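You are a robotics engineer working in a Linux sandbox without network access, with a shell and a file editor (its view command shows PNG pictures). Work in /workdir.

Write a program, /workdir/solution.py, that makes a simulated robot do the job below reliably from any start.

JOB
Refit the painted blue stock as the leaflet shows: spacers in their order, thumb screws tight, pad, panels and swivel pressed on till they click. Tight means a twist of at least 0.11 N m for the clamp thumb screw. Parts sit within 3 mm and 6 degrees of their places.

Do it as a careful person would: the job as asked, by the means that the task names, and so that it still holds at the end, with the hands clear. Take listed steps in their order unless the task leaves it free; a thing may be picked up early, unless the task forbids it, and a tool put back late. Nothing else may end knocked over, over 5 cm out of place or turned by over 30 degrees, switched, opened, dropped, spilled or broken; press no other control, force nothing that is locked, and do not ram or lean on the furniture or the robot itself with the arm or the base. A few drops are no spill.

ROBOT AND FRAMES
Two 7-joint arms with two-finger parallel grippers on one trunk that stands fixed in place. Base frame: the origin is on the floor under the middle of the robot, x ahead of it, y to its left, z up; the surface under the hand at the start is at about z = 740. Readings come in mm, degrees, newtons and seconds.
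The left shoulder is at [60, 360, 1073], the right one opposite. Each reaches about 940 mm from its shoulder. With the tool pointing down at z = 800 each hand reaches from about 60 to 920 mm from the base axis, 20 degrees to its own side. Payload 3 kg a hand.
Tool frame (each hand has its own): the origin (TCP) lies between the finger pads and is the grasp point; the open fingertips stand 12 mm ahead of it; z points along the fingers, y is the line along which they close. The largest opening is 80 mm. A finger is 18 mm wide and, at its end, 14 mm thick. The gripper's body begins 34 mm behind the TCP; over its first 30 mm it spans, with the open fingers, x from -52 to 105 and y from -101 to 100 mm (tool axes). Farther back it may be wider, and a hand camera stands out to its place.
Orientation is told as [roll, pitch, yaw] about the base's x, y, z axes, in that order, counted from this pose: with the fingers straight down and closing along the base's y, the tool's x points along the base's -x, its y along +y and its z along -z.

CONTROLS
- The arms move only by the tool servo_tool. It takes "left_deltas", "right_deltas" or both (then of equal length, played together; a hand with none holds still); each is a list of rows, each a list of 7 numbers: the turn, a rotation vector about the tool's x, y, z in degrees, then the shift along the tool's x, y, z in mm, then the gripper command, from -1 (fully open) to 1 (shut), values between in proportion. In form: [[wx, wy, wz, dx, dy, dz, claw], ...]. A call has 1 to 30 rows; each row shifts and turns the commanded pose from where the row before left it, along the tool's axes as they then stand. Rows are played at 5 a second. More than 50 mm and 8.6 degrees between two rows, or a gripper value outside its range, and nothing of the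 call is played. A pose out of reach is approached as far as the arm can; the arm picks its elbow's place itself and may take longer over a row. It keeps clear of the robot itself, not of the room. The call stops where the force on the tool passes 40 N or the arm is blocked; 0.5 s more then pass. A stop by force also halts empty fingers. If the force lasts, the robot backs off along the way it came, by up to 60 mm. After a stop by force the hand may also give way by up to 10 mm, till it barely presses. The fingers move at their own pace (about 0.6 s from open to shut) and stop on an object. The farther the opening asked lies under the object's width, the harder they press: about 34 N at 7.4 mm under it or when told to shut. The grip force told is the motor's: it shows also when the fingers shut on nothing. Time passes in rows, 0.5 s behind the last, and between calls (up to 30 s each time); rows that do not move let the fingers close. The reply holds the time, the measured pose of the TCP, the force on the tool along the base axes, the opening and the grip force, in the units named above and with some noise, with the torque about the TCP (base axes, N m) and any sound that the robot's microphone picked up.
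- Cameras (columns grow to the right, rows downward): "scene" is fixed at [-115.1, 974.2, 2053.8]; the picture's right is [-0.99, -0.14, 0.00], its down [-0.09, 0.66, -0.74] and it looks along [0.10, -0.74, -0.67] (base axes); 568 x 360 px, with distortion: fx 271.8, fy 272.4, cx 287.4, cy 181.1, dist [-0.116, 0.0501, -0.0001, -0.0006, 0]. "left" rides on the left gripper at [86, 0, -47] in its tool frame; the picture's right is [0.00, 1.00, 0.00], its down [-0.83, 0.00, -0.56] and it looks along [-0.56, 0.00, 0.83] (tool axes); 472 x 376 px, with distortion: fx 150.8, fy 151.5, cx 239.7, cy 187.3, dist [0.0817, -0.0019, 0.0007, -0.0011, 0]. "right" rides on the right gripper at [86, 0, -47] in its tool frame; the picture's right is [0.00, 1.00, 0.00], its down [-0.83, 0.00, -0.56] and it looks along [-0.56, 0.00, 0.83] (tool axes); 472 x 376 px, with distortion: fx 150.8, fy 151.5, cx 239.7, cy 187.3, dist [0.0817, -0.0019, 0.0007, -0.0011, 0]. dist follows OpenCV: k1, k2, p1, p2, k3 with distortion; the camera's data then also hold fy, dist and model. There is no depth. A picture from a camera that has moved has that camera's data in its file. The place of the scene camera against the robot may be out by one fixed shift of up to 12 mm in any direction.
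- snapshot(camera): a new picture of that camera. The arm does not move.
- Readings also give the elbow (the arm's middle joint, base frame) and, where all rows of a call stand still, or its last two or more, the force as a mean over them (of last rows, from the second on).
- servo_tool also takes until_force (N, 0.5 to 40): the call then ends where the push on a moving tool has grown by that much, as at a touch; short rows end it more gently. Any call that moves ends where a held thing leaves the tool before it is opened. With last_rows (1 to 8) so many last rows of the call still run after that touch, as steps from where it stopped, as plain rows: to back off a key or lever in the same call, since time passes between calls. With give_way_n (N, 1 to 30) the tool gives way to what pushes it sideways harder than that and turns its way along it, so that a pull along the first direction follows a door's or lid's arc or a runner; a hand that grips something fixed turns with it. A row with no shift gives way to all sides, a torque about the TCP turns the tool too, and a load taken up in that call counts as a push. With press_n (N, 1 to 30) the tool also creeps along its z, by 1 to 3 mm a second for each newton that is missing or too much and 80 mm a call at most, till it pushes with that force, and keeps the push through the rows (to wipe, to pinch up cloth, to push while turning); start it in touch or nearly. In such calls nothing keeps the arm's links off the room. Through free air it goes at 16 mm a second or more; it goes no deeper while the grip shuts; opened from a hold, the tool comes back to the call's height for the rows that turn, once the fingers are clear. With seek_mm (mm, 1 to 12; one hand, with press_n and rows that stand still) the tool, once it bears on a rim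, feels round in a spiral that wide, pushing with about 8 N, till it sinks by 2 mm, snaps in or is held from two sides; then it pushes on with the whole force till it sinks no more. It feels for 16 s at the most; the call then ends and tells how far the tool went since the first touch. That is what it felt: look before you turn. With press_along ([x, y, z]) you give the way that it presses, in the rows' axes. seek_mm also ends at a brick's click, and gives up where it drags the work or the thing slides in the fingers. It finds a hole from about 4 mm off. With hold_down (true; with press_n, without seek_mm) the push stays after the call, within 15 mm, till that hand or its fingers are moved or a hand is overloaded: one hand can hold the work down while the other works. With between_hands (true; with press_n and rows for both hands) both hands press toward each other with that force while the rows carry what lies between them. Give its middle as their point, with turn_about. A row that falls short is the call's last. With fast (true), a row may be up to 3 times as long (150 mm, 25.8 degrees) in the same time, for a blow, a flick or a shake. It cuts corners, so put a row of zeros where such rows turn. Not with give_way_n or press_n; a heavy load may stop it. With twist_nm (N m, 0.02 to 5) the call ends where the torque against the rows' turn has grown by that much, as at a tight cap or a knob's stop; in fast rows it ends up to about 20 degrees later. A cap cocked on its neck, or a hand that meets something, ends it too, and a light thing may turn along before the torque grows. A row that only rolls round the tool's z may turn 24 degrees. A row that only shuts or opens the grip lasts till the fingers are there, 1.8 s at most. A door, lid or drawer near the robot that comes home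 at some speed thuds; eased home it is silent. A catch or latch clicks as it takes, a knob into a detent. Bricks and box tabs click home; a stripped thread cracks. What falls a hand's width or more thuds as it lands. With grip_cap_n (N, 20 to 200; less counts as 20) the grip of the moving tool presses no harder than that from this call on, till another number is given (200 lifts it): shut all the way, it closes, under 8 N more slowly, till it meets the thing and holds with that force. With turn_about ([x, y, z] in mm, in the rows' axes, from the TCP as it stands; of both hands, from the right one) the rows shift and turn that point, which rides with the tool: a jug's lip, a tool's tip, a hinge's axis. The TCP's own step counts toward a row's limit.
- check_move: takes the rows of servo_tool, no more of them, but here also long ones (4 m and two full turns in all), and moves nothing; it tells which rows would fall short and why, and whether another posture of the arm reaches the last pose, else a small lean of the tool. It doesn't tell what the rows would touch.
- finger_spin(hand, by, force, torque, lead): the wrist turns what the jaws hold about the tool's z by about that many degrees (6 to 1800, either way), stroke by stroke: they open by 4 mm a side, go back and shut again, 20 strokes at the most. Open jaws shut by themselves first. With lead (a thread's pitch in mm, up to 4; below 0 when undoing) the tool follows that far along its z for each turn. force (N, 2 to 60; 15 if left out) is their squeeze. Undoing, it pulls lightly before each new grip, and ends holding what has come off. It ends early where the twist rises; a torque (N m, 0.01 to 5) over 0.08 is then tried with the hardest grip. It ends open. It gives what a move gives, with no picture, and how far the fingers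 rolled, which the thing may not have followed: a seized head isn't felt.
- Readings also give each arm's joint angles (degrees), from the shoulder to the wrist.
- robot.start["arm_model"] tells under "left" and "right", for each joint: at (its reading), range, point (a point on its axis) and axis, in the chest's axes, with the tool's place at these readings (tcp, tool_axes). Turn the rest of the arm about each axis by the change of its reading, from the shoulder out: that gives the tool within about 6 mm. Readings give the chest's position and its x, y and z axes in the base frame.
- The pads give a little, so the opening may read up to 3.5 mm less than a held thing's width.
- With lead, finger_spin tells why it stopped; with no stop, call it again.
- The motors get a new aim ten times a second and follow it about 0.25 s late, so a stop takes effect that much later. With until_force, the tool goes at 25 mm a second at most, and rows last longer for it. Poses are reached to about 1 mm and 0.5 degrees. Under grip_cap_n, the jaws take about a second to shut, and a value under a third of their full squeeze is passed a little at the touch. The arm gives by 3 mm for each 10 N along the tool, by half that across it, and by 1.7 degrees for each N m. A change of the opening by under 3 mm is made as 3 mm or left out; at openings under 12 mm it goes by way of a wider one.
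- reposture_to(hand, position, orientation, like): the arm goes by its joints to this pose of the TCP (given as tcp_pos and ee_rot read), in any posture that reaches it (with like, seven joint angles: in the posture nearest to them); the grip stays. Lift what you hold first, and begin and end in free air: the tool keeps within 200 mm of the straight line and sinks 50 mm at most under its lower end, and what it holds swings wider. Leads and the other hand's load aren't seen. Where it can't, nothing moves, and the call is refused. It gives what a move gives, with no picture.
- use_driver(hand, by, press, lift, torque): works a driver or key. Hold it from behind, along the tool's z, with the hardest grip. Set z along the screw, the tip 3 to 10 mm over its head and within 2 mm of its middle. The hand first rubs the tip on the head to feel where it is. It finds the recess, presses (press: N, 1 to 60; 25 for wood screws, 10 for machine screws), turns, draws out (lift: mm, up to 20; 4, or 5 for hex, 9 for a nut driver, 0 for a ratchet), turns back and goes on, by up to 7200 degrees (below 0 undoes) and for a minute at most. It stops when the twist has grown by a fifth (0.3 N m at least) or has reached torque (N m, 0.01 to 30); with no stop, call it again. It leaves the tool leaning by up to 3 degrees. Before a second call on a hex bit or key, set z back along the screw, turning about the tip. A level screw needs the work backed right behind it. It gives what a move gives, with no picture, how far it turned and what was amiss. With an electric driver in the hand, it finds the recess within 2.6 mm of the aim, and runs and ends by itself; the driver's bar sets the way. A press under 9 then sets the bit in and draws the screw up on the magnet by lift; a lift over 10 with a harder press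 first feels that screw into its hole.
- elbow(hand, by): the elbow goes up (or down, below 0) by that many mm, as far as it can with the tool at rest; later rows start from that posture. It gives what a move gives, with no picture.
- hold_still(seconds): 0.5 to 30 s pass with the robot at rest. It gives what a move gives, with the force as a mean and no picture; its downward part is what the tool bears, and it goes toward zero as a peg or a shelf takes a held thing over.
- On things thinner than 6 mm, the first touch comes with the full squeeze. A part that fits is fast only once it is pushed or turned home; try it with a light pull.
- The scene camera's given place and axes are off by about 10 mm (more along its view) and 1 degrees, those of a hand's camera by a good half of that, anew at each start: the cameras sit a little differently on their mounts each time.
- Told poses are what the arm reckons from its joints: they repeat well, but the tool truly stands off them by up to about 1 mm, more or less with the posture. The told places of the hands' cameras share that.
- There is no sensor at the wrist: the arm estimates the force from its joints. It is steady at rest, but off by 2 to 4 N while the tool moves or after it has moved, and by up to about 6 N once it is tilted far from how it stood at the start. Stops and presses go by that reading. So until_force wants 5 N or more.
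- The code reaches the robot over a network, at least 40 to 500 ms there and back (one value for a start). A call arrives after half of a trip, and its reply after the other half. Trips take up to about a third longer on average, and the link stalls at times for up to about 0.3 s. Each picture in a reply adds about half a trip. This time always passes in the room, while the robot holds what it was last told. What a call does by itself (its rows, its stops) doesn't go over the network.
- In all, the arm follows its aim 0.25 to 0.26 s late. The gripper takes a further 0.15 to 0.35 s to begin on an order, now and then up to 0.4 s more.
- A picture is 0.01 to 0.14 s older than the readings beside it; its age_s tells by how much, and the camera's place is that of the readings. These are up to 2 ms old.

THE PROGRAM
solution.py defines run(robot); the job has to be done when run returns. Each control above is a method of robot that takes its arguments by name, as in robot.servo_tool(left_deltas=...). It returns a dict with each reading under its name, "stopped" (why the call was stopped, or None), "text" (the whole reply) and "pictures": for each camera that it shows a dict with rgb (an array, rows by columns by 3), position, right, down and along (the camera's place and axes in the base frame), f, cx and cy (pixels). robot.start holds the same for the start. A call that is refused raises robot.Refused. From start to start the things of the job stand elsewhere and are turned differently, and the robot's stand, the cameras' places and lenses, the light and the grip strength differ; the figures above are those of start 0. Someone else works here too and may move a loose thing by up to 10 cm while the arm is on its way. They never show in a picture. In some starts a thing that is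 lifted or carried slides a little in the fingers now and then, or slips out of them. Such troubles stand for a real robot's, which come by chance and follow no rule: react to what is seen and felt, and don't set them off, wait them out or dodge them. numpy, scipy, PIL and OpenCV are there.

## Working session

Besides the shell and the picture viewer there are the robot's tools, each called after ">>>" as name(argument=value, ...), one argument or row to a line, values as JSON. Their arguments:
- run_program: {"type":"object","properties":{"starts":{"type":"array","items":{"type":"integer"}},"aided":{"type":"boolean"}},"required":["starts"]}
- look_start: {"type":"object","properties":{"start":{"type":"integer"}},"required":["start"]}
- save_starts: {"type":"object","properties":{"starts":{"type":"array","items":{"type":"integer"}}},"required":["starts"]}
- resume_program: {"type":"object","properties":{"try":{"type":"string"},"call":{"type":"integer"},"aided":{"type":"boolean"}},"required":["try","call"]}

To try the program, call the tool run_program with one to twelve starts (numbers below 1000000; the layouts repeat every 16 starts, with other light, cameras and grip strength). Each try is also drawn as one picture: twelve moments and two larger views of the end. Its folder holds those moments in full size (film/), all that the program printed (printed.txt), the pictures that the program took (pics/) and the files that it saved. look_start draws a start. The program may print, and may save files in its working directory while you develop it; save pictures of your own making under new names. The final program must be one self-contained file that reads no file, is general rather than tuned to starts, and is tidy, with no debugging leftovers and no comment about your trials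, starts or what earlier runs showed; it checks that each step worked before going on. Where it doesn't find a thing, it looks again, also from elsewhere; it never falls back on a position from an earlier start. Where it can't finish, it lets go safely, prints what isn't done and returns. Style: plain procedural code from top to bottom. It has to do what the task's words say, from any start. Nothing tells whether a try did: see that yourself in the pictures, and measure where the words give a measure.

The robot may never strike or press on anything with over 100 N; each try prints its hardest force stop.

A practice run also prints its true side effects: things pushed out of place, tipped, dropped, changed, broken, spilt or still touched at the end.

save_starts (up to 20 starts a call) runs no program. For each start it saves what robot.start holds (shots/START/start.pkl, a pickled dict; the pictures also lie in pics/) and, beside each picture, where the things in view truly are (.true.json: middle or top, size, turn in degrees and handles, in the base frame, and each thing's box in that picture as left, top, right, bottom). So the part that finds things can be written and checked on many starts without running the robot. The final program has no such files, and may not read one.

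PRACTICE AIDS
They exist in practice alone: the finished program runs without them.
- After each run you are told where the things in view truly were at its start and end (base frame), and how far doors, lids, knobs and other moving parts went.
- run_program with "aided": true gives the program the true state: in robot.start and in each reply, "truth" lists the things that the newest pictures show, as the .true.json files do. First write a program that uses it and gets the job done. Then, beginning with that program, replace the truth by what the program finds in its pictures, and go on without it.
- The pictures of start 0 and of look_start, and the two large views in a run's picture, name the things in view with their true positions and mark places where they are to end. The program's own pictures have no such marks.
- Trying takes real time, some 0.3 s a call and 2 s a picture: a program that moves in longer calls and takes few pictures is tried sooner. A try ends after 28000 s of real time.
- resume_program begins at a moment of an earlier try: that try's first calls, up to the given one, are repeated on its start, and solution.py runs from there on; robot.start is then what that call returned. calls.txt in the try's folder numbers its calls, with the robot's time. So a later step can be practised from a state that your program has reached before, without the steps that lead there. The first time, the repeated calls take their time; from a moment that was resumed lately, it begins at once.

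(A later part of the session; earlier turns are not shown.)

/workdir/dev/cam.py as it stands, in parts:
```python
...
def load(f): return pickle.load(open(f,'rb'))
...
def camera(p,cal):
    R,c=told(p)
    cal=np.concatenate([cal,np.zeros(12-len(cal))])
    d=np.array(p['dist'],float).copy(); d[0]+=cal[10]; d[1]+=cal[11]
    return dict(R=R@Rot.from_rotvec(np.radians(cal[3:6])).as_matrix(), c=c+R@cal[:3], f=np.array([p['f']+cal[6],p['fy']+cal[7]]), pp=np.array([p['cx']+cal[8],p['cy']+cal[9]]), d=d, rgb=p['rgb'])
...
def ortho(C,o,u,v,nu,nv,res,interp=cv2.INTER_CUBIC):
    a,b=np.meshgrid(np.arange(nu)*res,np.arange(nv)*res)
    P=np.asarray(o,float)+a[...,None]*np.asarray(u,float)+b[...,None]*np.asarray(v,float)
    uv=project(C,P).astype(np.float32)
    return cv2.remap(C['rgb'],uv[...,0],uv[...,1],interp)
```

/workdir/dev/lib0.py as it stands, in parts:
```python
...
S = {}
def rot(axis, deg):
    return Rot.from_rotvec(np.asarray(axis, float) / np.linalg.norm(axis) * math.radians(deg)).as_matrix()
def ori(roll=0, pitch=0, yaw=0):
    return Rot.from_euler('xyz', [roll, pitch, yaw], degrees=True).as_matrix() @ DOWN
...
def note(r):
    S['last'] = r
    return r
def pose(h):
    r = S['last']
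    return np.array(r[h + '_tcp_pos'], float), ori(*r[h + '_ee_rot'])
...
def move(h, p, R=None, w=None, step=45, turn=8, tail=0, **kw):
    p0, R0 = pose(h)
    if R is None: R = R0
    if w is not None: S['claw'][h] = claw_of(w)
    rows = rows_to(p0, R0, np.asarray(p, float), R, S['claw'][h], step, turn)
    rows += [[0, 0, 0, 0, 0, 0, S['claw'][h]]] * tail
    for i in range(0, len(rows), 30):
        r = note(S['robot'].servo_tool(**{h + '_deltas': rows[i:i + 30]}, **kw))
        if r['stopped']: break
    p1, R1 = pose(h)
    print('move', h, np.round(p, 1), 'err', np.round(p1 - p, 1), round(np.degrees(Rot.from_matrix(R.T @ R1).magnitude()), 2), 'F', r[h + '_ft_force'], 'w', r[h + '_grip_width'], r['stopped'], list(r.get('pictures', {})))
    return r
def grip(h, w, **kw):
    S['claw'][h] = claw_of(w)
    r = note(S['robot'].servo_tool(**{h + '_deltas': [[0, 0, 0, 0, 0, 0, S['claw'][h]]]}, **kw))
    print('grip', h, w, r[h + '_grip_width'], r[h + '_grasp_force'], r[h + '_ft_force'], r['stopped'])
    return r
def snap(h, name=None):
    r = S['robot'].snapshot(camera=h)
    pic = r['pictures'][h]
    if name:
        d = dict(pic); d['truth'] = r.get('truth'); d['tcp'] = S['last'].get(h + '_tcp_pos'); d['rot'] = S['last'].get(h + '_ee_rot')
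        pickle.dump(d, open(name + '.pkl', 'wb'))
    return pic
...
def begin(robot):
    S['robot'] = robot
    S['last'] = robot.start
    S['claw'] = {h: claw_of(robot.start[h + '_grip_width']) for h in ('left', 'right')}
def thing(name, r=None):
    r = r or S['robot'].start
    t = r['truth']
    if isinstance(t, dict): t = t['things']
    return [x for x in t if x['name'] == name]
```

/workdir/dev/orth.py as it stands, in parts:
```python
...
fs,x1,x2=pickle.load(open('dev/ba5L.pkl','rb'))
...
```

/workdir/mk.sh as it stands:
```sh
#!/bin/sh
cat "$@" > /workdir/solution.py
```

View /workdir/v/a.png

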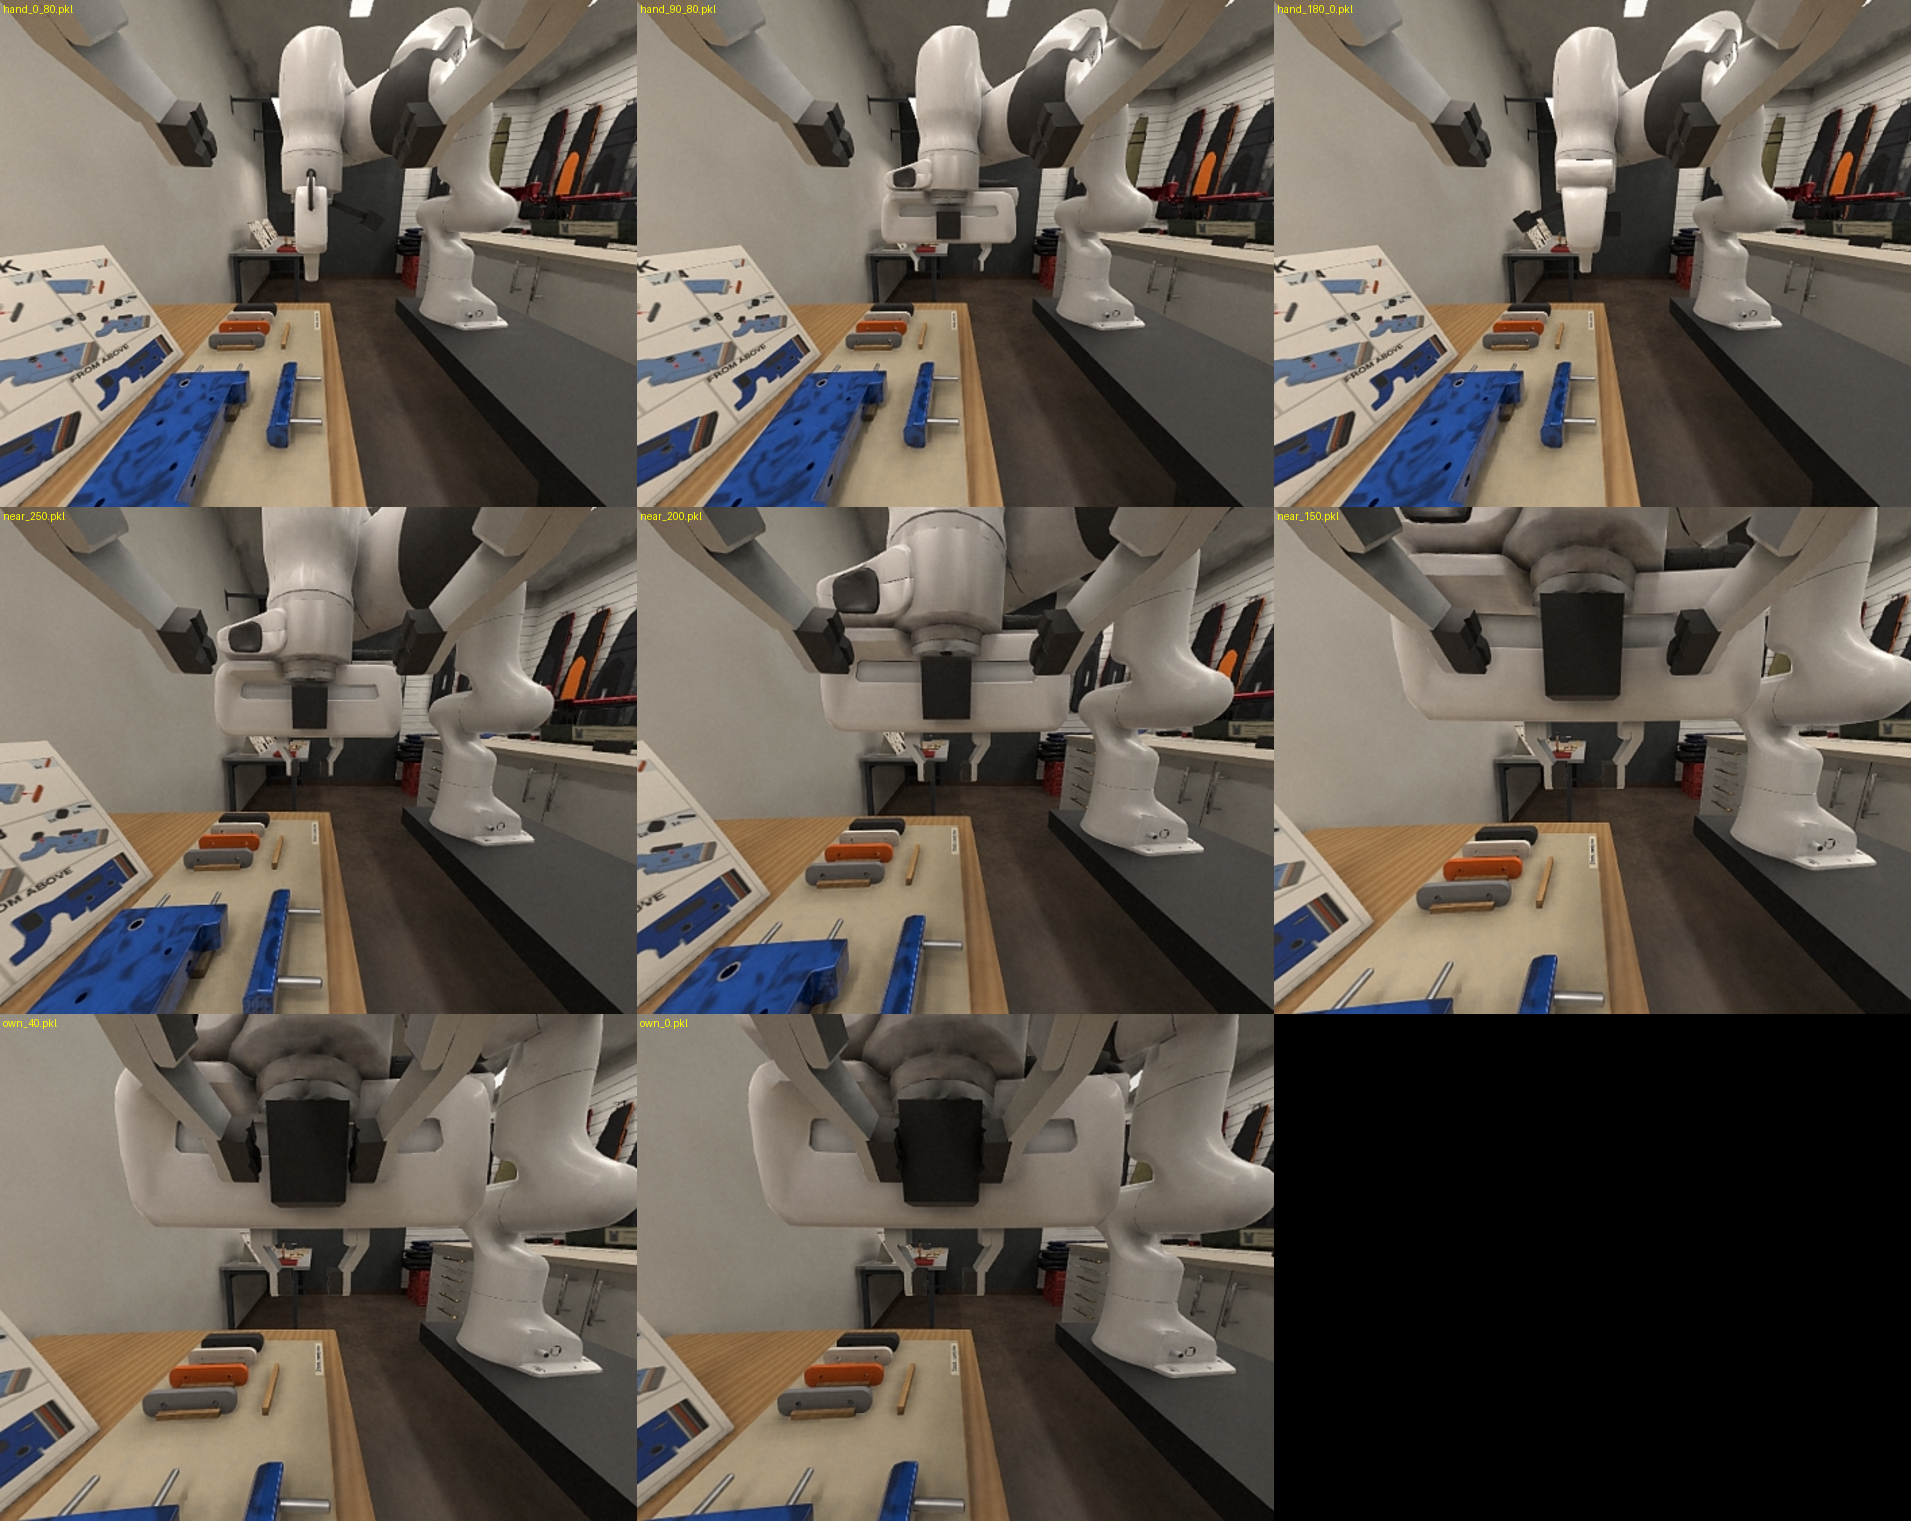

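```bash
cd /workdir; cat > /tmp/o.py <<'E'
import sys; sys.path.insert(0,'dev')
from orth import *
def planeview(Cs,o,u,v,a0,a1,b0,b1,res=0.2,grid=10,g=.6):
    o,u,v=map(np.array,(o,u,v))
    ims=[ortho(c,o+u*a0+v*b0,u,v,int((a1-a0)/res),int((b1-b0)/res),res) for c in Cs]
    im=np.median(ims,0); im=Image.fromarray((255*(im/255.)**g).astype(np.uint8)); d=ImageDraw.Draw(im)
    for b in range(b0,b1+1,grid):
        d.text((0,(b-b0)/res-5),str(b),fill=(255,255,0))
        for a in range(a0,a1+1,grid):
            x,y=(a-a0)/res,(b-b0)/res; d.line([x-1,y,x+1,y],fill=(255,0,0)); d.line([x,y-1,x,y+1],fill=(255,0,0))
    for a in range(a0,a1+1,grid): d.text(((a-a0)/res-8,0),str(a),fill=(255,255,0))
    return im
if __name__=='__main__':
  R='runs/005_start5/'
  c=lambda n:[camera(load(R+n+'.pkl'),x2[:12])]
  a=planeview(c('hand_0_80'),[500,-20,1000],[-1,0,0],[0,0,-1],-80,120,-160,40,0.35,20)
  b=planeview(c('hand_180_0'),[500,-20,1000],[1,0,0],[0,0,-1],-80,120,-160,40,0.35,20)
  e=planeview(c('near_150'),[500,-11,999.2],[-1,0,0],[0,0,-1],-50,50,-50,20,0.14,10)
  W=Image.new('RGB',(1900,600)); W.paste(a,(0,0)); W.paste(b,(580,0)); W.paste(e,(1160,0)); W.save('v/a.png')
E
cp /tmp/o.py dev/pv.py; python3 /tmp/o.py
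```

```text
(no output)
```

View /workdir/v/a.png

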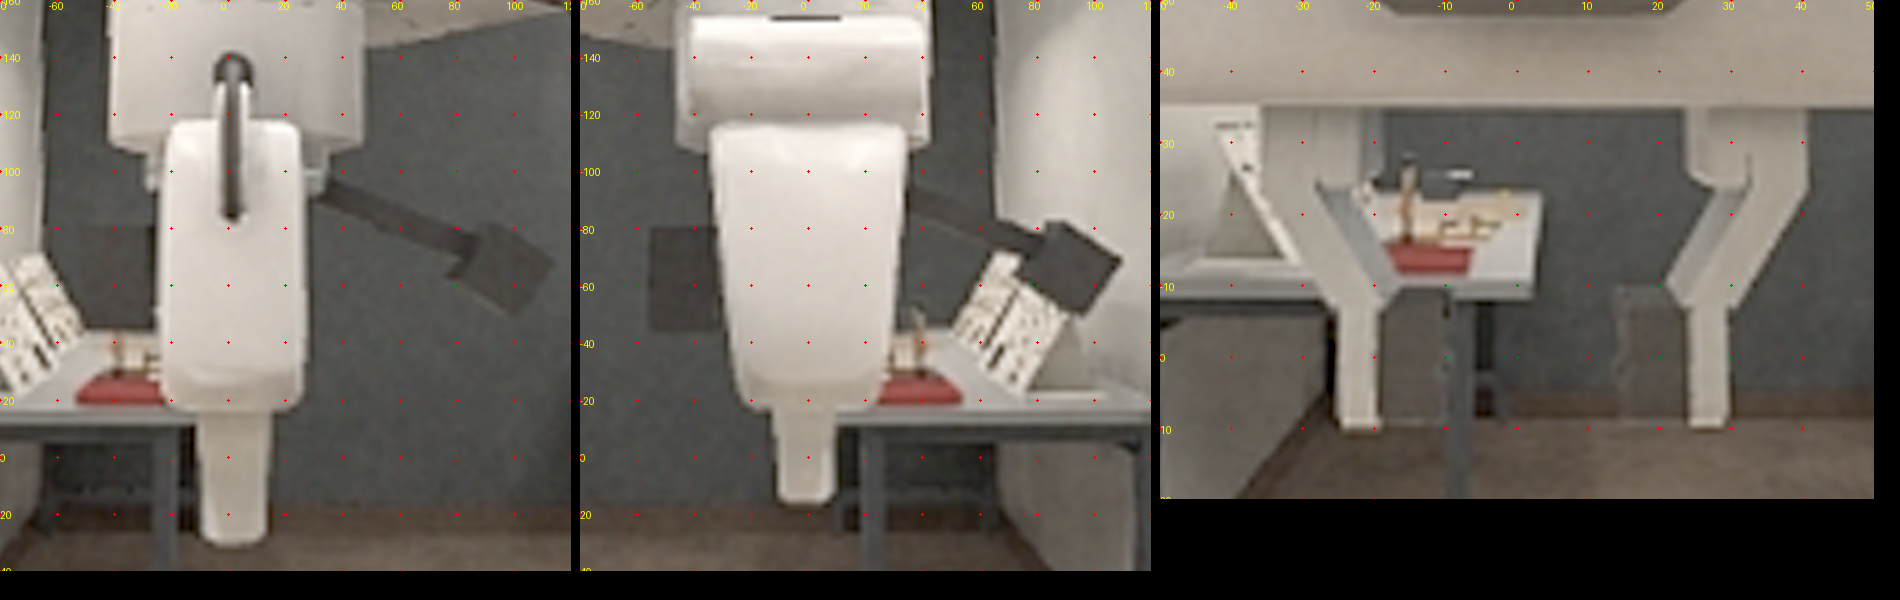

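```bash
cd /workdir; cat >> dev/lib0.py <<'E'
def send(h, rows, **kw):
    return note(S['robot'].servo_tool(**{h + '_deltas': rows}, **kw))
def extra(r):
    return [l for l in r['text'].split('\n') if not l.startswith(('left', 'right', 'chest', 'time'))]
def show(tag, h, r):
    print(tag, r[h + '_tcp_pos'], r[h + '_ee_rot'], 'F', r[h + '_ft_force'], 'M', r[h + '_moment'], 'w', r[h + '_grip_width'], r[h + '_grasp_force'], r['stopped'], extra(r))
def step(h, d, n=1, tail=0, **kw):
    p, R = pose(h)
    c = S['claw'][h]
    r = send(h, [[0, 0, 0, *map(float, R.T @ np.asarray(d, float) / n), c]] * n + [[0, 0, 0, 0, 0, 0, c]] * tail, **kw)
    show('step %s' % (d,), h, r)
    return r
E
cat > dev/e4.py <<'E'
def run(robot):
    begin(robot)
    B = np.array(thing('beige work board')[0]['centre']); B[2] = 0
    h = 'right'
    P = B + [55, -334, 830]
    move(h, P, ori(), w=30)
    for i in range(3): show('zero', h, send(h, [[0, 0, 0, 0, 0, 0, S['claw'][h]]]))
    show('hold', h, note(robot.hold_still(seconds=1)))
    for i in range(6): step(h, [0.2, 0, 0])
    for i in range(6): step(h, [-0.2, 0, 0])
    for i in range(4): step(h, [0, 0.5, 0])
    for i in range(4): step(h, [0, -0.5, 0])
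    for i in range(4): step(h, [0, 0, 0.5])
    for i in range(4): step(h, [0, 0, -0.5])
    for i in range(5): show('turn', h, send(h, [[0.2, 0.2, 0.2, 0, 0, 0, S['claw'][h]]]))
    for i in range(5): move(h, P, ori())
    step(h, [0, 0, 20]); show('hold', h, note(robot.hold_still(seconds=1)))
    step(h, [0, 0, -20], 5, 2); show('hold', h, note(robot.hold_still(seconds=1)))
    r = robot.check_move(right_deltas=[[0, 0, 0, 0, 0, -100, 0], [0, 0, 200, 0, 0, 0, 0]]); print(r)
    r = robot.check_move(right_deltas=[[0, 0, 0, 0, 0, -100, 0], [0, 0, 20, 0, 0, 0, 0]]); print(r)
    r = robot.check_move(right_deltas=[[0, 0, 0, -400, 0, -100, 0], [0, 0, 20, 0, 0, 0, 0]]); print(r)
E
./mk.sh dev/lib0.py dev/e4.py
```

```text
(no output)
```

>>> run_program(
  starts=[5],
)

```text
start 5: the program crashed; ended at 0 s after 0 calls; force stops 0; side effects: none; picture: runs/006_start5/film.png
truly, at the start (base frame, mm): white butt spacer middle [685.0, -264.0, 771.0], turned 0.0 degrees; grey butt spacer middle [685.0, -159.0, 771.0], turned 0.0 degrees; orange butt spacer middle [685.0, -212.0, 771.0], turned 0.0 degrees; blue cheek rest middle [523.0, -3.0, 771.0], turned 88.0 degrees; black recoil pad middle [685.0, -318.0, 771.0], turned 0.0 degrees; clamp thumb screw middle [492.0, 499.0, 766.0], turned -131.0 degrees; clamp thumb screw middle [573.0, 384.0, 762.0], turned -104.0 degrees; carbon side panel middle [697.0, 355.0, 760.0], turned 167.0 degrees; rubber grip panel middle [795.0, 322.0, 750.0], turned -1.0 degrees; push button swivel middle [519.0, 345.0, 784.0], turned 0.0 degrees; blue butt stock middle [676.0, 143.0, 785.0], turned -90.0 degrees; beige work board middle [630.0, 70.0, 764.0], turned -90.0 degrees; brass rod guide middle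 [765.0, 595.0, 767.0], turned -90.0 degrees; wooden rod handle middle [910.0, 545.0, 811.0], turned -90.0 degrees
truly, at the end (base frame, mm): white butt spacer middle [685.0, -264.0, 771.0], turned 0.0 degrees; grey butt spacer middle [685.0, -159.0, 771.0], turned 0.0 degrees; orange butt spacer middle [685.0, -212.0, 771.0], turned 0.0 degrees; blue cheek rest middle [523.0, -3.0, 771.0], turned 88.0 degrees; black recoil pad middle [685.0, -318.0, 771.0], turned 0.0 degrees; clamp thumb screw middle [492.0, 499.0, 766.0], turned -131.0 degrees; clamp thumb screw middle [573.0, 384.0, 762.0], turned -104.0 degrees; carbon side panel middle [697.0, 355.0, 760.0], turned 167.0 degrees; rubber grip panel middle [795.0, 322.0, 750.0], turned -1.0 degrees; push button swivel middle [519.0, 345.0, 784.0], turned 0.0 degrees; blue butt stock middle [676.0, 143.0, 785.0], turned -90.0 degrees; beige work board middle [630.0, 70.0, 764.0], turned -90.0 degrees; brass rod guide middle [765.0, 595.0, 767.0], turned -90.0 degrees; wooden rod handle middle [910.0, 545.0, 811.0], turned -90.0 degrees
Traceback (most recent call last):
  File "solution.py", line 83, in run
    B = np.array(thing('beige work board')[0]['centre']); B[2] = 0
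                 ~~~~~^^^^^^^^^^^^^^^^^^^^
  File "solution.py", line 66, in thing
    t = r['truth']
        ~^^^^^^^^^
KeyError: 'truth'
```

>>> run_program(
  starts=[5],
  aided=true,
)

```text
start 5: the program ran to its end; ended at 42 s after 50 calls; force stops 0; side effects: none; picture: runs/007_start5/film.png
truly, at the start (base frame, mm): white butt spacer middle [685.0, -264.0, 771.0], turned 0.0 degrees; grey butt spacer middle [685.0, -159.0, 771.0], turned 0.0 degrees; orange butt spacer middle [685.0, -212.0, 771.0], turned 0.0 degrees; blue cheek rest middle [523.0, -3.0, 771.0], turned 88.0 degrees; black recoil pad middle [685.0, -318.0, 771.0], turned 0.0 degrees; clamp thumb screw middle [492.0, 499.0, 766.0], turned -131.0 degrees; clamp thumb screw middle [573.0, 384.0, 762.0], turned -104.0 degrees; carbon side panel middle [697.0, 355.0, 760.0], turned 167.0 degrees; rubber grip panel middle [795.0, 322.0, 750.0], turned -1.0 degrees; push button swivel middle [519.0, 345.0, 784.0], turned 0.0 degrees; blue butt stock middle [676.0, 143.0, 785.0], turned -90.0 degrees; beige work board middle [630.0, 70.0, 764.0], turned -90.0 degrees; brass rod guide middle [765.0, 595.0, 767.0], turned -90.0 degrees; wooden rod handle middle [910.0, 545.0, 811.0], turned -90.0 degrees
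truly, at the end (base frame, mm): white butt spacer middle [685.0, -264.0, 771.0], turned 0.0 degrees; grey butt spacer middle [685.0, -159.0, 771.0], turned 0.0 degrees; orange butt spacer middle [685.0, -212.0, 771.0], turned 0.0 degrees; blue cheek rest middle [523.0, -3.0, 771.0], turned 88.0 degrees; black recoil pad middle [685.0, -318.0, 771.0], turned 0.0 degrees; clamp thumb screw middle [492.0, 499.0, 766.0], turned -131.0 degrees; clamp thumb screw middle [573.0, 384.0, 762.0], turned -104.0 degrees; carbon side panel middle [697.0, 355.0, 760.0], turned 167.0 degrees; rubber grip panel middle [795.0, 322.0, 750.0], turned -1.0 degrees; push button swivel middle [519.0, 345.0, 784.0], turned 0.0 degrees; blue butt stock middle [676.0, 143.0, 785.0], turned -90.0 degrees; beige work board middle [630.0, 70.0, 764.0], turned -90.0 degrees; stock leaflet middle [926.0, 48.0, 873.0], turned -97.0 degrees; brass rod guide middle [765.0, 595.0, 767.0], turned -90.0 degrees; wooden rod handle middle [910.0, 545.0, 811.0], turned -90.0 degrees
: the arm is stretched; short by 229.0 mm and 0.0 degrees; no clear posture reaches the last pose from here)', 'right hand would fall short': 'row 1, 2 (row 1: the arm is stretched; short by 229.0 mm and 0.0 degrees; no clear posture reaches the last pose from here)', 'truth': [{'name': 'white butt spacer', 'centre': [685.0, -264.0, 771.0], 'size': [135.0, 39.0, 8.0], 'yaw': 0.0, 'tilt': 90, 'foot_top_z': [752.0, 791.0]}, {'name': 'grey butt spacer', 'centre': [685.0, -159.0, 771.0], 'size': [135.0, 39.0, 8.0], 'yaw': 0.0, 'tilt': 90, 'foot_top_z': [752.0, 791.0]}, {'name': 'orange butt spacer', 'centre': [685.0, -212.0, 771.0], 'size': [135.0, 39.0, 8.0], 'yaw': 0.0, 'tilt': 90, 'foot_top_z': [752.0, 791.0]}, {'name': 'blue cheek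 rest', 'centre': [523.0, -3.0, 771.0], 'size': [120.0, 79.0, 38.0], 'yaw': 88.0, 'tilt': 0, 'foot_top_z': [752.0, 790.0]}, {'name': 'black recoil pad', 'centre': [685.0, -318.0, 771.0], 'size': [135.0, 39.0, 26.0], 'yaw': 0.0, 'tilt': 90, 'foot_top_z': [752.0, 791.0]}, {'name': 'clamp thumb screw', 'centre': [492.0, 499.0, 766.0], 'size': [27.0, 27.0, 37.0], 'yaw': -131.0, 'tilt': 90, 'foot_top_z': [751.0, 780.0]}, {'name': 'clamp thumb screw', 'centre': [573.0, 384.0, 762.0], 'size': [27.0, 27.0, 37.0], 'yaw': -104.0, 'tilt': 66, 'foot_top_z': [739.0, 785.0]}, {'name': 'carbon side panel', 'centre': [697.0, 355.0, 760.0], 'size': [110.0, 32.0, 17.0], 'yaw': 167.0, 'tilt': 0, 'foot_top_z': [752.0, 769.0]}, {'name': 'rubber grip panel', 'centre': [795.0, 322.0, 750.0], 'size': [38.0, 58.0, 20.0], 'yaw': -1.0, 'tilt': 25, 'foot_top_z': [733.0, 767.0]}, {'name': 'push button swivel', 'centre': [519.0, 345.0, 784.0], 'size': [38.0, 14.0, 41.0], 'yaw': 0.0, 'tilt': 0, 'foot_top_z': [764.0, 805.0]}, {'name': 'blue butt stock', 'centre': [676.0, 143.0, 785.0], 'size': [335.0, 138.0, 38.0], 'yaw': -90.0, 'tilt': 0, 'foot_top_z': [766.0, 804.0]}, {'name': 'beige work board', 'centre': [630.0, 70.0, 764.0], 'size': [860.0, 310.0, 48.0], 'yaw': -90.0, 'tilt': 0, 'foot_top_z': [740.0, 788.0]}, {'name': 'stock leaflet', 'centre': [926.0, 48.0, 873.0], 'size': [420.0, 193.0, 265.0], 'yaw': -97.0, 'tilt': 0, 'foot_top_z': [740.0, 1005.0]}, {'name': 'brass rod guide', 'centre': [765.0, 595.0, 767.0], 'size': [20.0, 20.0, 30.0], 'yaw': -90.0, 'tilt': 0, 'foot_top_z': [752.0, 782.0]}, {'name': 'wooden rod handle', 'centre': [910.0, 545.0, 811.0], 'size': [24.0, 24.0, 110.0], 'yaw': -90.0, 'tilt': 0, 'foot_top_z': [756.0, 866.0]}], 'pictures': {}}
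```

```bash
cd /workdir; cut -c1-700 $(ls -d runs/*/ | tail -1)printed.txt | sed 's/ F \[.*w 30.0.*None \[\]//'
```

```text
move right [ 685. -264.  830.] err [ 0.2 -0.2  0.4] 0.14 F [0.7, 0.2, 0.2] w 29.7 None []
zero [684.8, -264.2, 830.1] [0.1, -0.1, 0.0] F [-0.1, 0.0, -0.8] M [-0.18, -0.16, -0.27] w 29.7 0.1 None []
zero [684.9, -264.2, 830.1] [0.1, -0.1, 0.0] F [-0.2, 0.0, -0.7] M [-0.19, -0.16, -0.27] w 29.7 0.1 None []
zero [684.8, -264.3, 830.1] [0.1, -0.1, 0.0] F [0.0, -0.1, -0.9] M [-0.18, -0.15, -0.29] w 29.7 0.0 None []
hold [684.8, -264.3, 830.1] [0.1, -0.1, 0.0] F [0.2, 0.0, -0.8] M [-0.19, -0.14, -0.27] w 29.7 0.2 None []
step [0.2, 0, 0] [684.8, -264.3, 830.1] [0.1, 0.0, 0.0] F [-0.1, -0.1, -0.8] M [-0.15, -0.17, -0.3] w 29.7 0.0 None []
step [0.2, 0, 0] [684.8, -264.3, 830.1] [0.1, -0.1, 0.0] F [0.2, -0.1, -0.8] M [-0.16, -0.14, -0.29] w 29.7 0.1 None []
step [0.2, 0, 0] [684.8, -264.3, 830.1] [0.1, -0.1, 0.0] F [-0.1, -0.1, -0.8] M [-0.17, -0.16, -0.27] w 29.7 0.0 None []
step [0.2, 0, 0] [685.4, -264.0, 830.1] [0.1, 0.0, 0.0] F [-0.4, 0.3, -0.8] M [-0.22, -0.2, -0.24] w 29.7 0.0 None []
step [0.2, 0, 0] [685.4, -264.1, 830.4] [0.1, -0.1, 0.0] F [-0.1, 0.0, -0.4] M [-0.19, -0.21, -0.23] w 29.7 0.1 None []
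step [0.2, 0, 0] [685.4, -264.1, 830.4] [0.1, -0.1, 0.0] F [-0.3, 0.2, -0.6] M [-0.22, -0.24, -0.24] w 29.7 0.1 None []
step [-0.2, 0, 0] [685.4, -264.1, 830.4] [0.1, -0.1, 0.0] F [-0.2, 0.3, -0.6] M [-0.22, -0.22, -0.24] w 29.7 0.1 None []
step [-0.2, 0, 0] [685.4, -264.1, 830.4] [0.1, 0.0, 0.0] F [-0.4, 0.0, -0.6] M [-0.19, -0.22, -0.24] w 29.7 0.0 None []
step [-0.2, 0, 0] [685.4, -264.1, 830.4] [0.1, -0.1, 0.0] F [-0.4, 0.3, -0.6] M [-0.22, -0.23, -0.24] w 29.7 0.0 None []
step [-0.2, 0, 0] [685.4, -264.1, 830.4] [0.1, 0.0, 0.0] F [-0.3, 0.3, -0.8] M [-0.21, -0.21, -0.24] w 29.7 0.0 None []
step [-0.2, 0, 0] [684.9, -264.2, 830.5] [0.1, -0.1, 0.0] F [0.1, 0.4, -0.7] M [-0.21, -0.15, -0.2] w 29.7 0.0 None []
step [-0.2, 0, 0] [685.0, -264.3, 830.1] [0.1, 0.0, 0.0] F [-0.2, 0.4, -0.7] M [-0.23, -0.17, -0.22] w 29.7 0.1 None []
step [0, 0.5, 0] [685.0, -264.3, 830.1] [0.1, -0.1, 0.0] F [-0.4, 0.6, -0.8] M [-0.24, -0.18, -0.22] w 29.7 0.2 None []
step [0, 0.5, 0] [684.9, -263.2, 830.1] [0.1, -0.1, 0.0] F [-0.3, 0.2, -1.1] M [-0.16, -0.19, -0.19] w 29.7 0.0 None []
step [0, 0.5, 0] [685.0, -263.3, 830.1] [0.1, -0.1, 0.0] F [-0.4, 0.1, -1.2] M [-0.16, -0.19, -0.19] w 29.7 0.1 None []
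step [0, 0.5, 0] [684.2, -262.5, 830.1] [0.1, -0.1, 0.0] F [-0.2, 0.3, -1.3] M [-0.13, -0.2, -0.2] w 29.7 0.0 None []
step [0, -0.5, 0] [684.3, -262.5, 830.2] [0.1, -0.1, 0.0] F [-0.2, 0.1, -1.2] M [-0.13, -0.19, -0.19] w 29.7 0.1 None []
step [0, -0.5, 0] [684.7, -263.4, 830.1] [0.1, 0.0, 0.0] F [-1.2, 0.7, -0.9] M [-0.17, -0.26, -0.22] w 29.7 0.1 None []
step [0, -0.5, 0] [684.6, -263.4, 830.1] [0.1, 0.0, 0.0] F [-1.3, 0.6, -0.9] M [-0.18, -0.26, -0.22] w 29.7 0.2 None []
step [0, -0.5, 0] [685.0, -264.2, 830.1] [0.1, 0.0, 0.0] F [-0.4, 1.4, -0.8] M [-0.25, -0.15, -0.24] w 29.7 0.1 None []
step [0, 0, 0.5] [685.0, -264.1, 830.1] [0.1, 0.0, 0.0] F [-0.6, 1.7, -0.6] M [-0.28, -0.17, -0.24] w 29.7 0.0 None []
step [0, 0, 0.5] [685.1, -264.1, 831.4] [0.1, -0.1, 0.0] F [0.1, 1.9, -0.7] M [-0.34, -0.1, -0.3] w 29.7 0.0 None []
step [0, 0, 0.5] [685.1, -264.1, 831.3] [0.1, 0.0, 0.0] F [0.1, 2.2, -0.7] M [-0.34, -0.08, -0.29] w 29.7 0.1 None []
step [0, 0, 0.5] [684.8, -264.1, 832.4] [0.1, -0.1, 0.0] F [0.6, 2.1, -0.2] M [-0.37, -0.08, -0.32] w 29.7 0.0 None []
step [0, 0, -0.5] [684.9, -264.2, 832.2] [0.1, 0.0, 0.0] F [0.8, 1.9, -0.3] M [-0.33, -0.05, -0.34] w 29.7 0.0 None []
step [0, 0, -0.5] [685.0, -264.3, 831.1] [0.1, 0.0, 0.0] F [0.7, 2.2, 0.2] M [-0.35, -0.1, -0.22] w 29.7 0.0 None []
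step [0, 0, -0.5] [685.0, -264.3, 831.3] [0.1, -0.1, 0.0] F [0.8, 2.2, 0.1] M [-0.35, -0.08, -0.22] w 29.7 0.0 None []
step [0, 0, -0.5] [685.0, -264.1, 830.1] [0.1, 0.0, 0.0] F [-0.4, 0.7, 0.0] M [-0.22, -0.18, -0.13] w 29.7 0.0 None []
turn [685.0, -264.1, 830.3] [0.1, -0.1, 0.0] F [-0.3, 0.7, 0.1] M [-0.22, -0.18, -0.15] w 29.7 0.1 None []
turn [685.1, -264.3, 830.3] [-0.6, 0.3, -0.5] F [-1.2, 0.7, -0.6] M [-0.19, -0.23, -0.07] w 29.7 0.0 None []
turn [685.1, -264.0, 830.3] [-0.5, 0.3, -0.5] F [-1.4, 0.7, -0.5] M [-0.19, -0.26, -0.06] w 29.7 0.0 None []
turn [685.1, -264.2, 830.2] [-0.7, 0.7, -1.0] F [-0.5, -0.3, 0.4] M [-0.07, -0.18, 0.0] w 29.7 0.1 None []
turn [685.1, -264.1, 830.2] [-0.7, 0.7, -1.0] F [-0.5, 0.0, 0.3] M [-0.08, -0.17, -0.03] w 29.7 0.1 None []
move right [ 685. -264.  830.] err [0.  0.  0.4] 0.54 F [-0.2, 0.8, -1.2] w 29.7 None []
move right [ 685. -264.  830.] err [ 0.1  0.1 -0.7] 0.14 F [-0.2, -0.7, -1.1] w 29.7 None []
move right [ 685. -264.  830.] err [-0.1 -0.1  0.2] 0.14 F [-1.7, -1.0, -0.5] w 29.7 None []
move right [ 685. -264.  830.] err [-0.2 -0.1 -0.1] 0.41 F [-0.3, 0.5, 0.0] w 29.7 None []
move right [ 685. -264.  830.] err [-0.2 -0.1  0.1] 0.14 F [-1.0, -1.0, -0.3] w 29.7 None []
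step [0, 0, 20] [684.4, -264.3, 850.2] [0.1, 0.0, 0.0] F [-1.0, 1.1, -1.1] M [-0.23, -0.03, -0.14] w 29.7 0.0 None []
hold [684.6, -264.2, 850.3] [0.1, -0.1, 0.0] F [-0.6, 1.2, -0.3] M [-0.25, 0.01, -0.12] w 29.7 0.0 None []
step [0, 0, -20] [684.5, -264.1, 830.1] [0.1, -0.1, 0.0] F [-0.7, -1.6, 0.9] M [0.09, 0.11, 0.09] w 29.7 0.1 None []
hold [684.5, -264.2, 830.1] [0.1, -0.1, 0.0] F [-0.7, -1.6, 0.8] M [0.08, 0.11, 0.12] w 29.7 0.0 None []
{'stopped': None, 'text': 'right hand would fall short: row 2 (row 2: joint 7 at its end (1 is at the shoulder); short by 0.0 mm and 50.0 degrees; another posture of the arm reaches the last pose)', 'right hand would fall short': 'row 2 (row 2: joint 7 at its end (1 is at the shoulder); short by 0.0 mm and 50.0 degrees; another posture of the arm reaches the last pose)', 'truth': [{'name': 'white butt spacer', 'centre': [685.0, -264.0, 771.0], 'size': [135.0, 39.0, 8.0], 'yaw': 0.0, 'tilt': 90, 'foot_top_z': [752.0, 791.0]}, {'name': 'grey butt spacer', 'centre': [685.0, -159.0, 771.0], 'size': [135.0, 39.0, 8.0], 'yaw': 0.0, 'tilt': 90, 'foot_top_z': [752.0, 791.0]}, {'name': 'orange butt s
{'stopped': None, 'text': 'every row is in reach', 'every row is in reach': '', 'truth': [{'name': 'white butt spacer', 'centre': [685.0, -264.0, 771.0], 'size': [135.0, 39.0, 8.0], 'yaw': 0.0, 'tilt': 90, 'foot_top_z': [752.0, 791.0]}, {'name': 'grey butt spacer', 'centre': [685.0, -159.0, 771.0], 'size': [135.0, 39.0, 8.0], 'yaw': 0.0, 'tilt': 90, 'foot_top_z': [752.0, 791.0]}, {'name': 'orange butt spacer', 'centre': [685.0, -212.0, 771.0], 'size': [135.0, 39.0, 8.0], 'yaw': 0.0, 'tilt': 90, 'foot_top_z': [752.0, 791.0]}, {'name': 'blue cheek rest', 'centre': [523.0, -3.0, 771.0], 'size': [120.0, 79.0, 38.0], 'yaw': 88.0, 'tilt': 0, 'foot_top_z':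 [752.0, 790.0]}, {'name': 'black recoil pa
{'stopped': None, 'text': 'right hand would fall short: row 1, 2 (row 1: the arm is stretched; short by 229.0 mm and 0.0 degrees; no clear posture reaches the last pose from here)', 'right hand would fall short': 'row 1, 2 (row 1: the arm is stretched; short by 229.0 mm and 0.0 degrees; no clear posture reaches the last pose from here)', 'truth': [{'name': 'white butt spacer', 'centre': [685.0, -264.0, 771.0], 'size': [135.0, 39.0, 8.0], 'yaw': 0.0, 'tilt': 90, 'foot_top_z': [752.0, 791.0]}, {'name': 'grey butt spacer', 'centre': [685.0, -159.0, 771.0], 'size': [135.0, 39.0, 8.0], 'yaw': 0.0, 'tilt': 90, 'foot_top_z': [752.0, 791.0]}, {'name': 'orange butt spacer', 'centre': [685.0, -212.0, 
```

```bash
cd /workdir; python3 - <<'E'
s=open('dev/lib0.py').read()
s=s.replace('''    p0, R0 = pose(h)
    if R is None: R = R0
    if w is not None''','''    p0, R0 = cmd(h)
    if R is None: R = R0
    if w is not None''')
s=s.replace('''    p1, R1 = pose(h)
    print('move', h,''','''    p1, R1 = pose(h)
    S['cmd'][h] = (np.asarray(p, float), R)
    if r['stopped'] or np.linalg.norm(p1 - p) > 6 or set(kw) - {'until_force', 'grip_cap_n', 'twist_nm'}: S['cmd'][h] = (p1, R1)
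    if S.get('quiet') and not r['stopped'] and not extra(r) and np.linalg.norm(p1 - p) < 1.5: return r
    print('move', h,''')
s=s.replace("r['stopped'], list(r.get('pictures', {})))","r['stopped'], extra(r))")
s=s.replace("    S['last'] = robot.start\n","    S['last'] = robot.start\n    S['cmd'] = {h: pose(h) for h in ('left', 'right')}\n")
s=s[:s.index('def step(')]+'''def cmd(h):
    return S['cmd'][h]
def sync(h):
    S['cmd'][h] = pose(h)
def step(h, d, size=45, **kw):
    q = S.get('quiet'); S['quiet'] = False
    r = move(h, cmd(h)[0] + np.asarray(d, float), step=size, **kw)
    S['quiet'] = q
    return r
def board():
    B = np.array(thing('beige work board')[0]['centre']); B[2] = 0
    return B
def tell(*names, r=None):
    for n in names:
        for t in thing(n, r or S['last']): print('   TRUTH', n, np.array(t['centre']) - board(), t['yaw'], t['tilt'])
'''
s=s.replace("r[h + '_ft_force'], r['stopped'])\n    return r\ndef snap","r[h + '_ft_force'], r['stopped'], extra(r))\n    return r\ndef snap")
open('dev/lib0.py','w').write(s)
E
cat > dev/e5.py <<'E'
def run(robot):
    np.set_printoptions(suppress=True)
    begin(robot); S['quiet'] = True
    B = board()
    h = 'right'
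    R = rot([0,0,1], -90) @ ori(0, -15, 0)
    move('left', B + [46, 20, 950], R); move('left', B + [46, -10, 850], R)
    for k, y in enumerate((-334.5, -229.5, -282)):
        move(h, B + [55, y, 850], ori(), w=26)
        move(h, B + [55, y, 782.5])
        grip(h, 0)
        move(h, B + [55, y, 796])
        move(h, B + [55, y, 840])
        move(h, B + [46.7, -146, 840])
        move(h, B + [46.7, -146, 796])
        snap('left', f'sp{k}'); snap('right', f'spr{k}')
        if k == 0:
            for dx, dz in ((0, 0), (1, 0), (-1, 0), (0, 1), (0, -1), (2, 0), (-2, 0), (0, 2), (0, -2), (3, 0), (-3, 0), (0, 3), (0, -3)):
                move(h, B + [46.7 + dx, -143, 796 + dz], ori())
                print('OFFSET', dx, dz)
                step(h, [0, 12, 0], 2, until_force=6, tail=2)
                print('   at', pose(h)[0] - B)
                move(h, [*(cmd(h)[0] * [1, 0, 1] + [0, B[1] - 143, 0])])
        move(h, B + [46.7, -143, 796], ori())
        step(h, [0, 34, 0], 2, until_force=7); print('   at', pose(h)[0] - B)
        step(h, [0, -3.5, 0])
        grip(h, 12)
        step(h, [0, 0, 30])
        snap('left', f'sp{k}b')
        move(h, B + [46.7, -165, 826], w=0)
        move(h, B + [46.7, -165, 788])
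        step(h, [0, 58, 0], 3, until_force=8); print('   at', pose(h)[0] - B)
        step(h, [0, -10, 0]); step(h, [0, 0, 50])
        snap('left', f'sp{k}c')
        tell('white butt spacer', 'grey butt spacer', 'orange butt spacer', 'blue butt stock')
E
./mk.sh dev/lib0.py dev/e5.py; cat > last.sh <<'E'
#!/bin/sh
cut -c1-${1:-260} $(ls -d /workdir/runs/*/ | tail -1)printed.txt
E
chmod +x last.sh
```

```text
(no output)
```

>>> run_program(
  starts=[5],
  aided=true,
)

```text
start 5: the program ran to its end; ended at 117 s after 104 calls; force stops 0; side effects: none; picture: runs/008_start5/film.png
truly, at the start (base frame, mm): white butt spacer middle [685.0, -264.0, 771.0], turned 0.0 degrees; grey butt spacer middle [685.0, -159.0, 771.0], turned 0.0 degrees; orange butt spacer middle [685.0, -212.0, 771.0], turned 0.0 degrees; blue cheek rest middle [523.0, -3.0, 771.0], turned 88.0 degrees; black recoil pad middle [685.0, -318.0, 771.0], turned 0.0 degrees; clamp thumb screw middle [492.0, 499.0, 766.0], turned -131.0 degrees; clamp thumb screw middle [573.0, 384.0, 762.0], turned -104.0 degrees; carbon side panel middle [697.0, 355.0, 760.0], turned 167.0 degrees; rubber grip panel middle [795.0, 322.0, 750.0], turned -1.0 degrees; push button swivel middle [519.0, 345.0, 784.0], turned 0.0 degrees; blue butt stock middle [676.0, 143.0, 785.0], turned -90.0 degrees; beige work board middle [630.0, 70.0, 764.0], turned -90.0 degrees; brass rod guide middle [765.0, 595.0, 767.0], turned -90.0 degrees; wooden rod handle middle [910.0, 545.0, 811.0], turned -90.0 degrees
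truly, at the end (base frame, mm): white butt spacer middle [678.0, -27.0, 784.0], turned 0.0 degrees; grey butt spacer middle [678.0, -35.0, 784.0], turned 0.0 degrees; orange butt spacer middle [677.0, -64.0, 771.0], turned 0.0 degrees; blue cheek rest middle [523.0, -2.0, 771.0], turned 88.0 degrees; black recoil pad middle [685.0, -318.0, 771.0], turned 0.0 degrees; clamp thumb screw middle [492.0, 499.0, 766.0], turned -131.0 degrees; clamp thumb screw middle [573.0, 384.0, 762.0], turned -104.0 degrees; carbon side panel middle [697.0, 355.0, 760.0], turned 167.0 degrees; rubber grip panel middle [795.0, 322.0, 750.0], turned -1.0 degrees; push button swivel middle [519.0, 345.0, 784.0], turned 0.0 degrees; blue butt stock middle [677.0, 144.0, 785.0], turned -90.0 degrees; beige work board middle [630.0, 70.0, 764.0], turned -90.0 degrees; stock leaflet middle [926.0, 48.0, 873.0], turned -97.0 degrees; big lens cover middle [649.0, -94.0, 396.0], turned 0.0 degrees
6, -0.5, -0.9] None []
move right [676.4 -58.  825.4] err [ 0.1  0.  -0.2] 0.68 F [-0.4, -1.1, 0.6] w 12.4 None []
move right [676.7 -37.  788. ] err [  0.3 -22.3   1. ] 0.73 F [0.3, 0.1, 1.0] w 0.0 stopped in row 15 (right hand): the force on the tool changed by as much as was asked; the commanded pose now lies on the row's line, as far along as the tool got ["stopped in row 15 (right hand): the force on the tool changed by as much as was asked; the commanded pose now lies on the row's line, as far along as the tool got"]
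   at [  47.  -129.3  789. ]
move right [677.  -69.3 789. ] err [-0.5  0.2  0.1] 0.1 F [-0.5, 1.2, 0.0] w 0.0 None []
move right [677.  -69.3 839. ] err [-0.2 -0.4 -0.6] 0.0 F [-0.9, 0.8, -0.3] w 0.0 None []
   TRUTH white butt spacer [ 48. -97. 784.] 0.0 90
   TRUTH grey butt spacer [  48. -105.  784.] 0.0 90
   TRUTH orange butt spacer [  55. -282.  771.] 0.0 90
   TRUTH blue butt stock [ 46.  74. 785.] -90.0 0
grip right 0 7.6 37.8 [0.2, 0.2, -0.6] None []
move right [676.7 -39.  796. ] err [  0.4 -21.4   0.2] 0.28 F [1.2, 0.9, -0.1] w 7.6 stopped in row 10 (right hand): the force on the tool changed by as much as was asked; the commanded pose now lies on the row's line, as far along as the tool got ["stopped in row 10 (right hand): the force on the tool changed by as much as was asked; the commanded pose now lies on the row's line, as far along as the tool got"]
   at [  47.1 -130.4  796.2]
move right [677.1 -63.9 796.2] err [-1.1  0.1 -0.5] 0.17 F [0.3, 1.5, -1.5] w 7.6 None []
grip right 12 12.4 0.0 [-0.5, -0.6, -1.2] None []
move right [677.1 -63.9 826.2] err [-0.7 -0.2 -0.7] 0.14 F [0.4, 1.0, 0.5] w 12.4 None []
move right [676.7 -37.  788. ] err [ -0.6 -44.8   0. ] 0.17 F [-0.7, -0.5, -0.8] w 0.0 stopped in row 8 (right hand): the force on the tool changed by as much as was asked; the commanded pose now lies on the row's line, as far along as the tool got ["stopped in row 8 (right hand): the force on the tool changed by as much as was asked; the commanded pose now lies on the row's line, as far along as the tool got"]
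   at [  46.1 -151.8  788. ]
move right [676.1 -91.8 788. ] err [-0.8  0.9  0.3] 0.17 F [-1.5, 1.0, 0.0] w 0.0 None []
move right [676.1 -91.8 838. ] err [-0.5 -0.2 -0.5] 0.0 F [-0.8, 0.2, -1.9] w 0.0 None []
   TRUTH white butt spacer [ 48. -97. 784.] 0.0 90
   TRUTH grey butt spacer [  48. -105.  784.] 0.0 90
   TRUTH orange butt spacer [  47. -134.  771.] 0.0 90
   TRUTH blue butt stock [ 47.  74. 785.] -90.0 0
```

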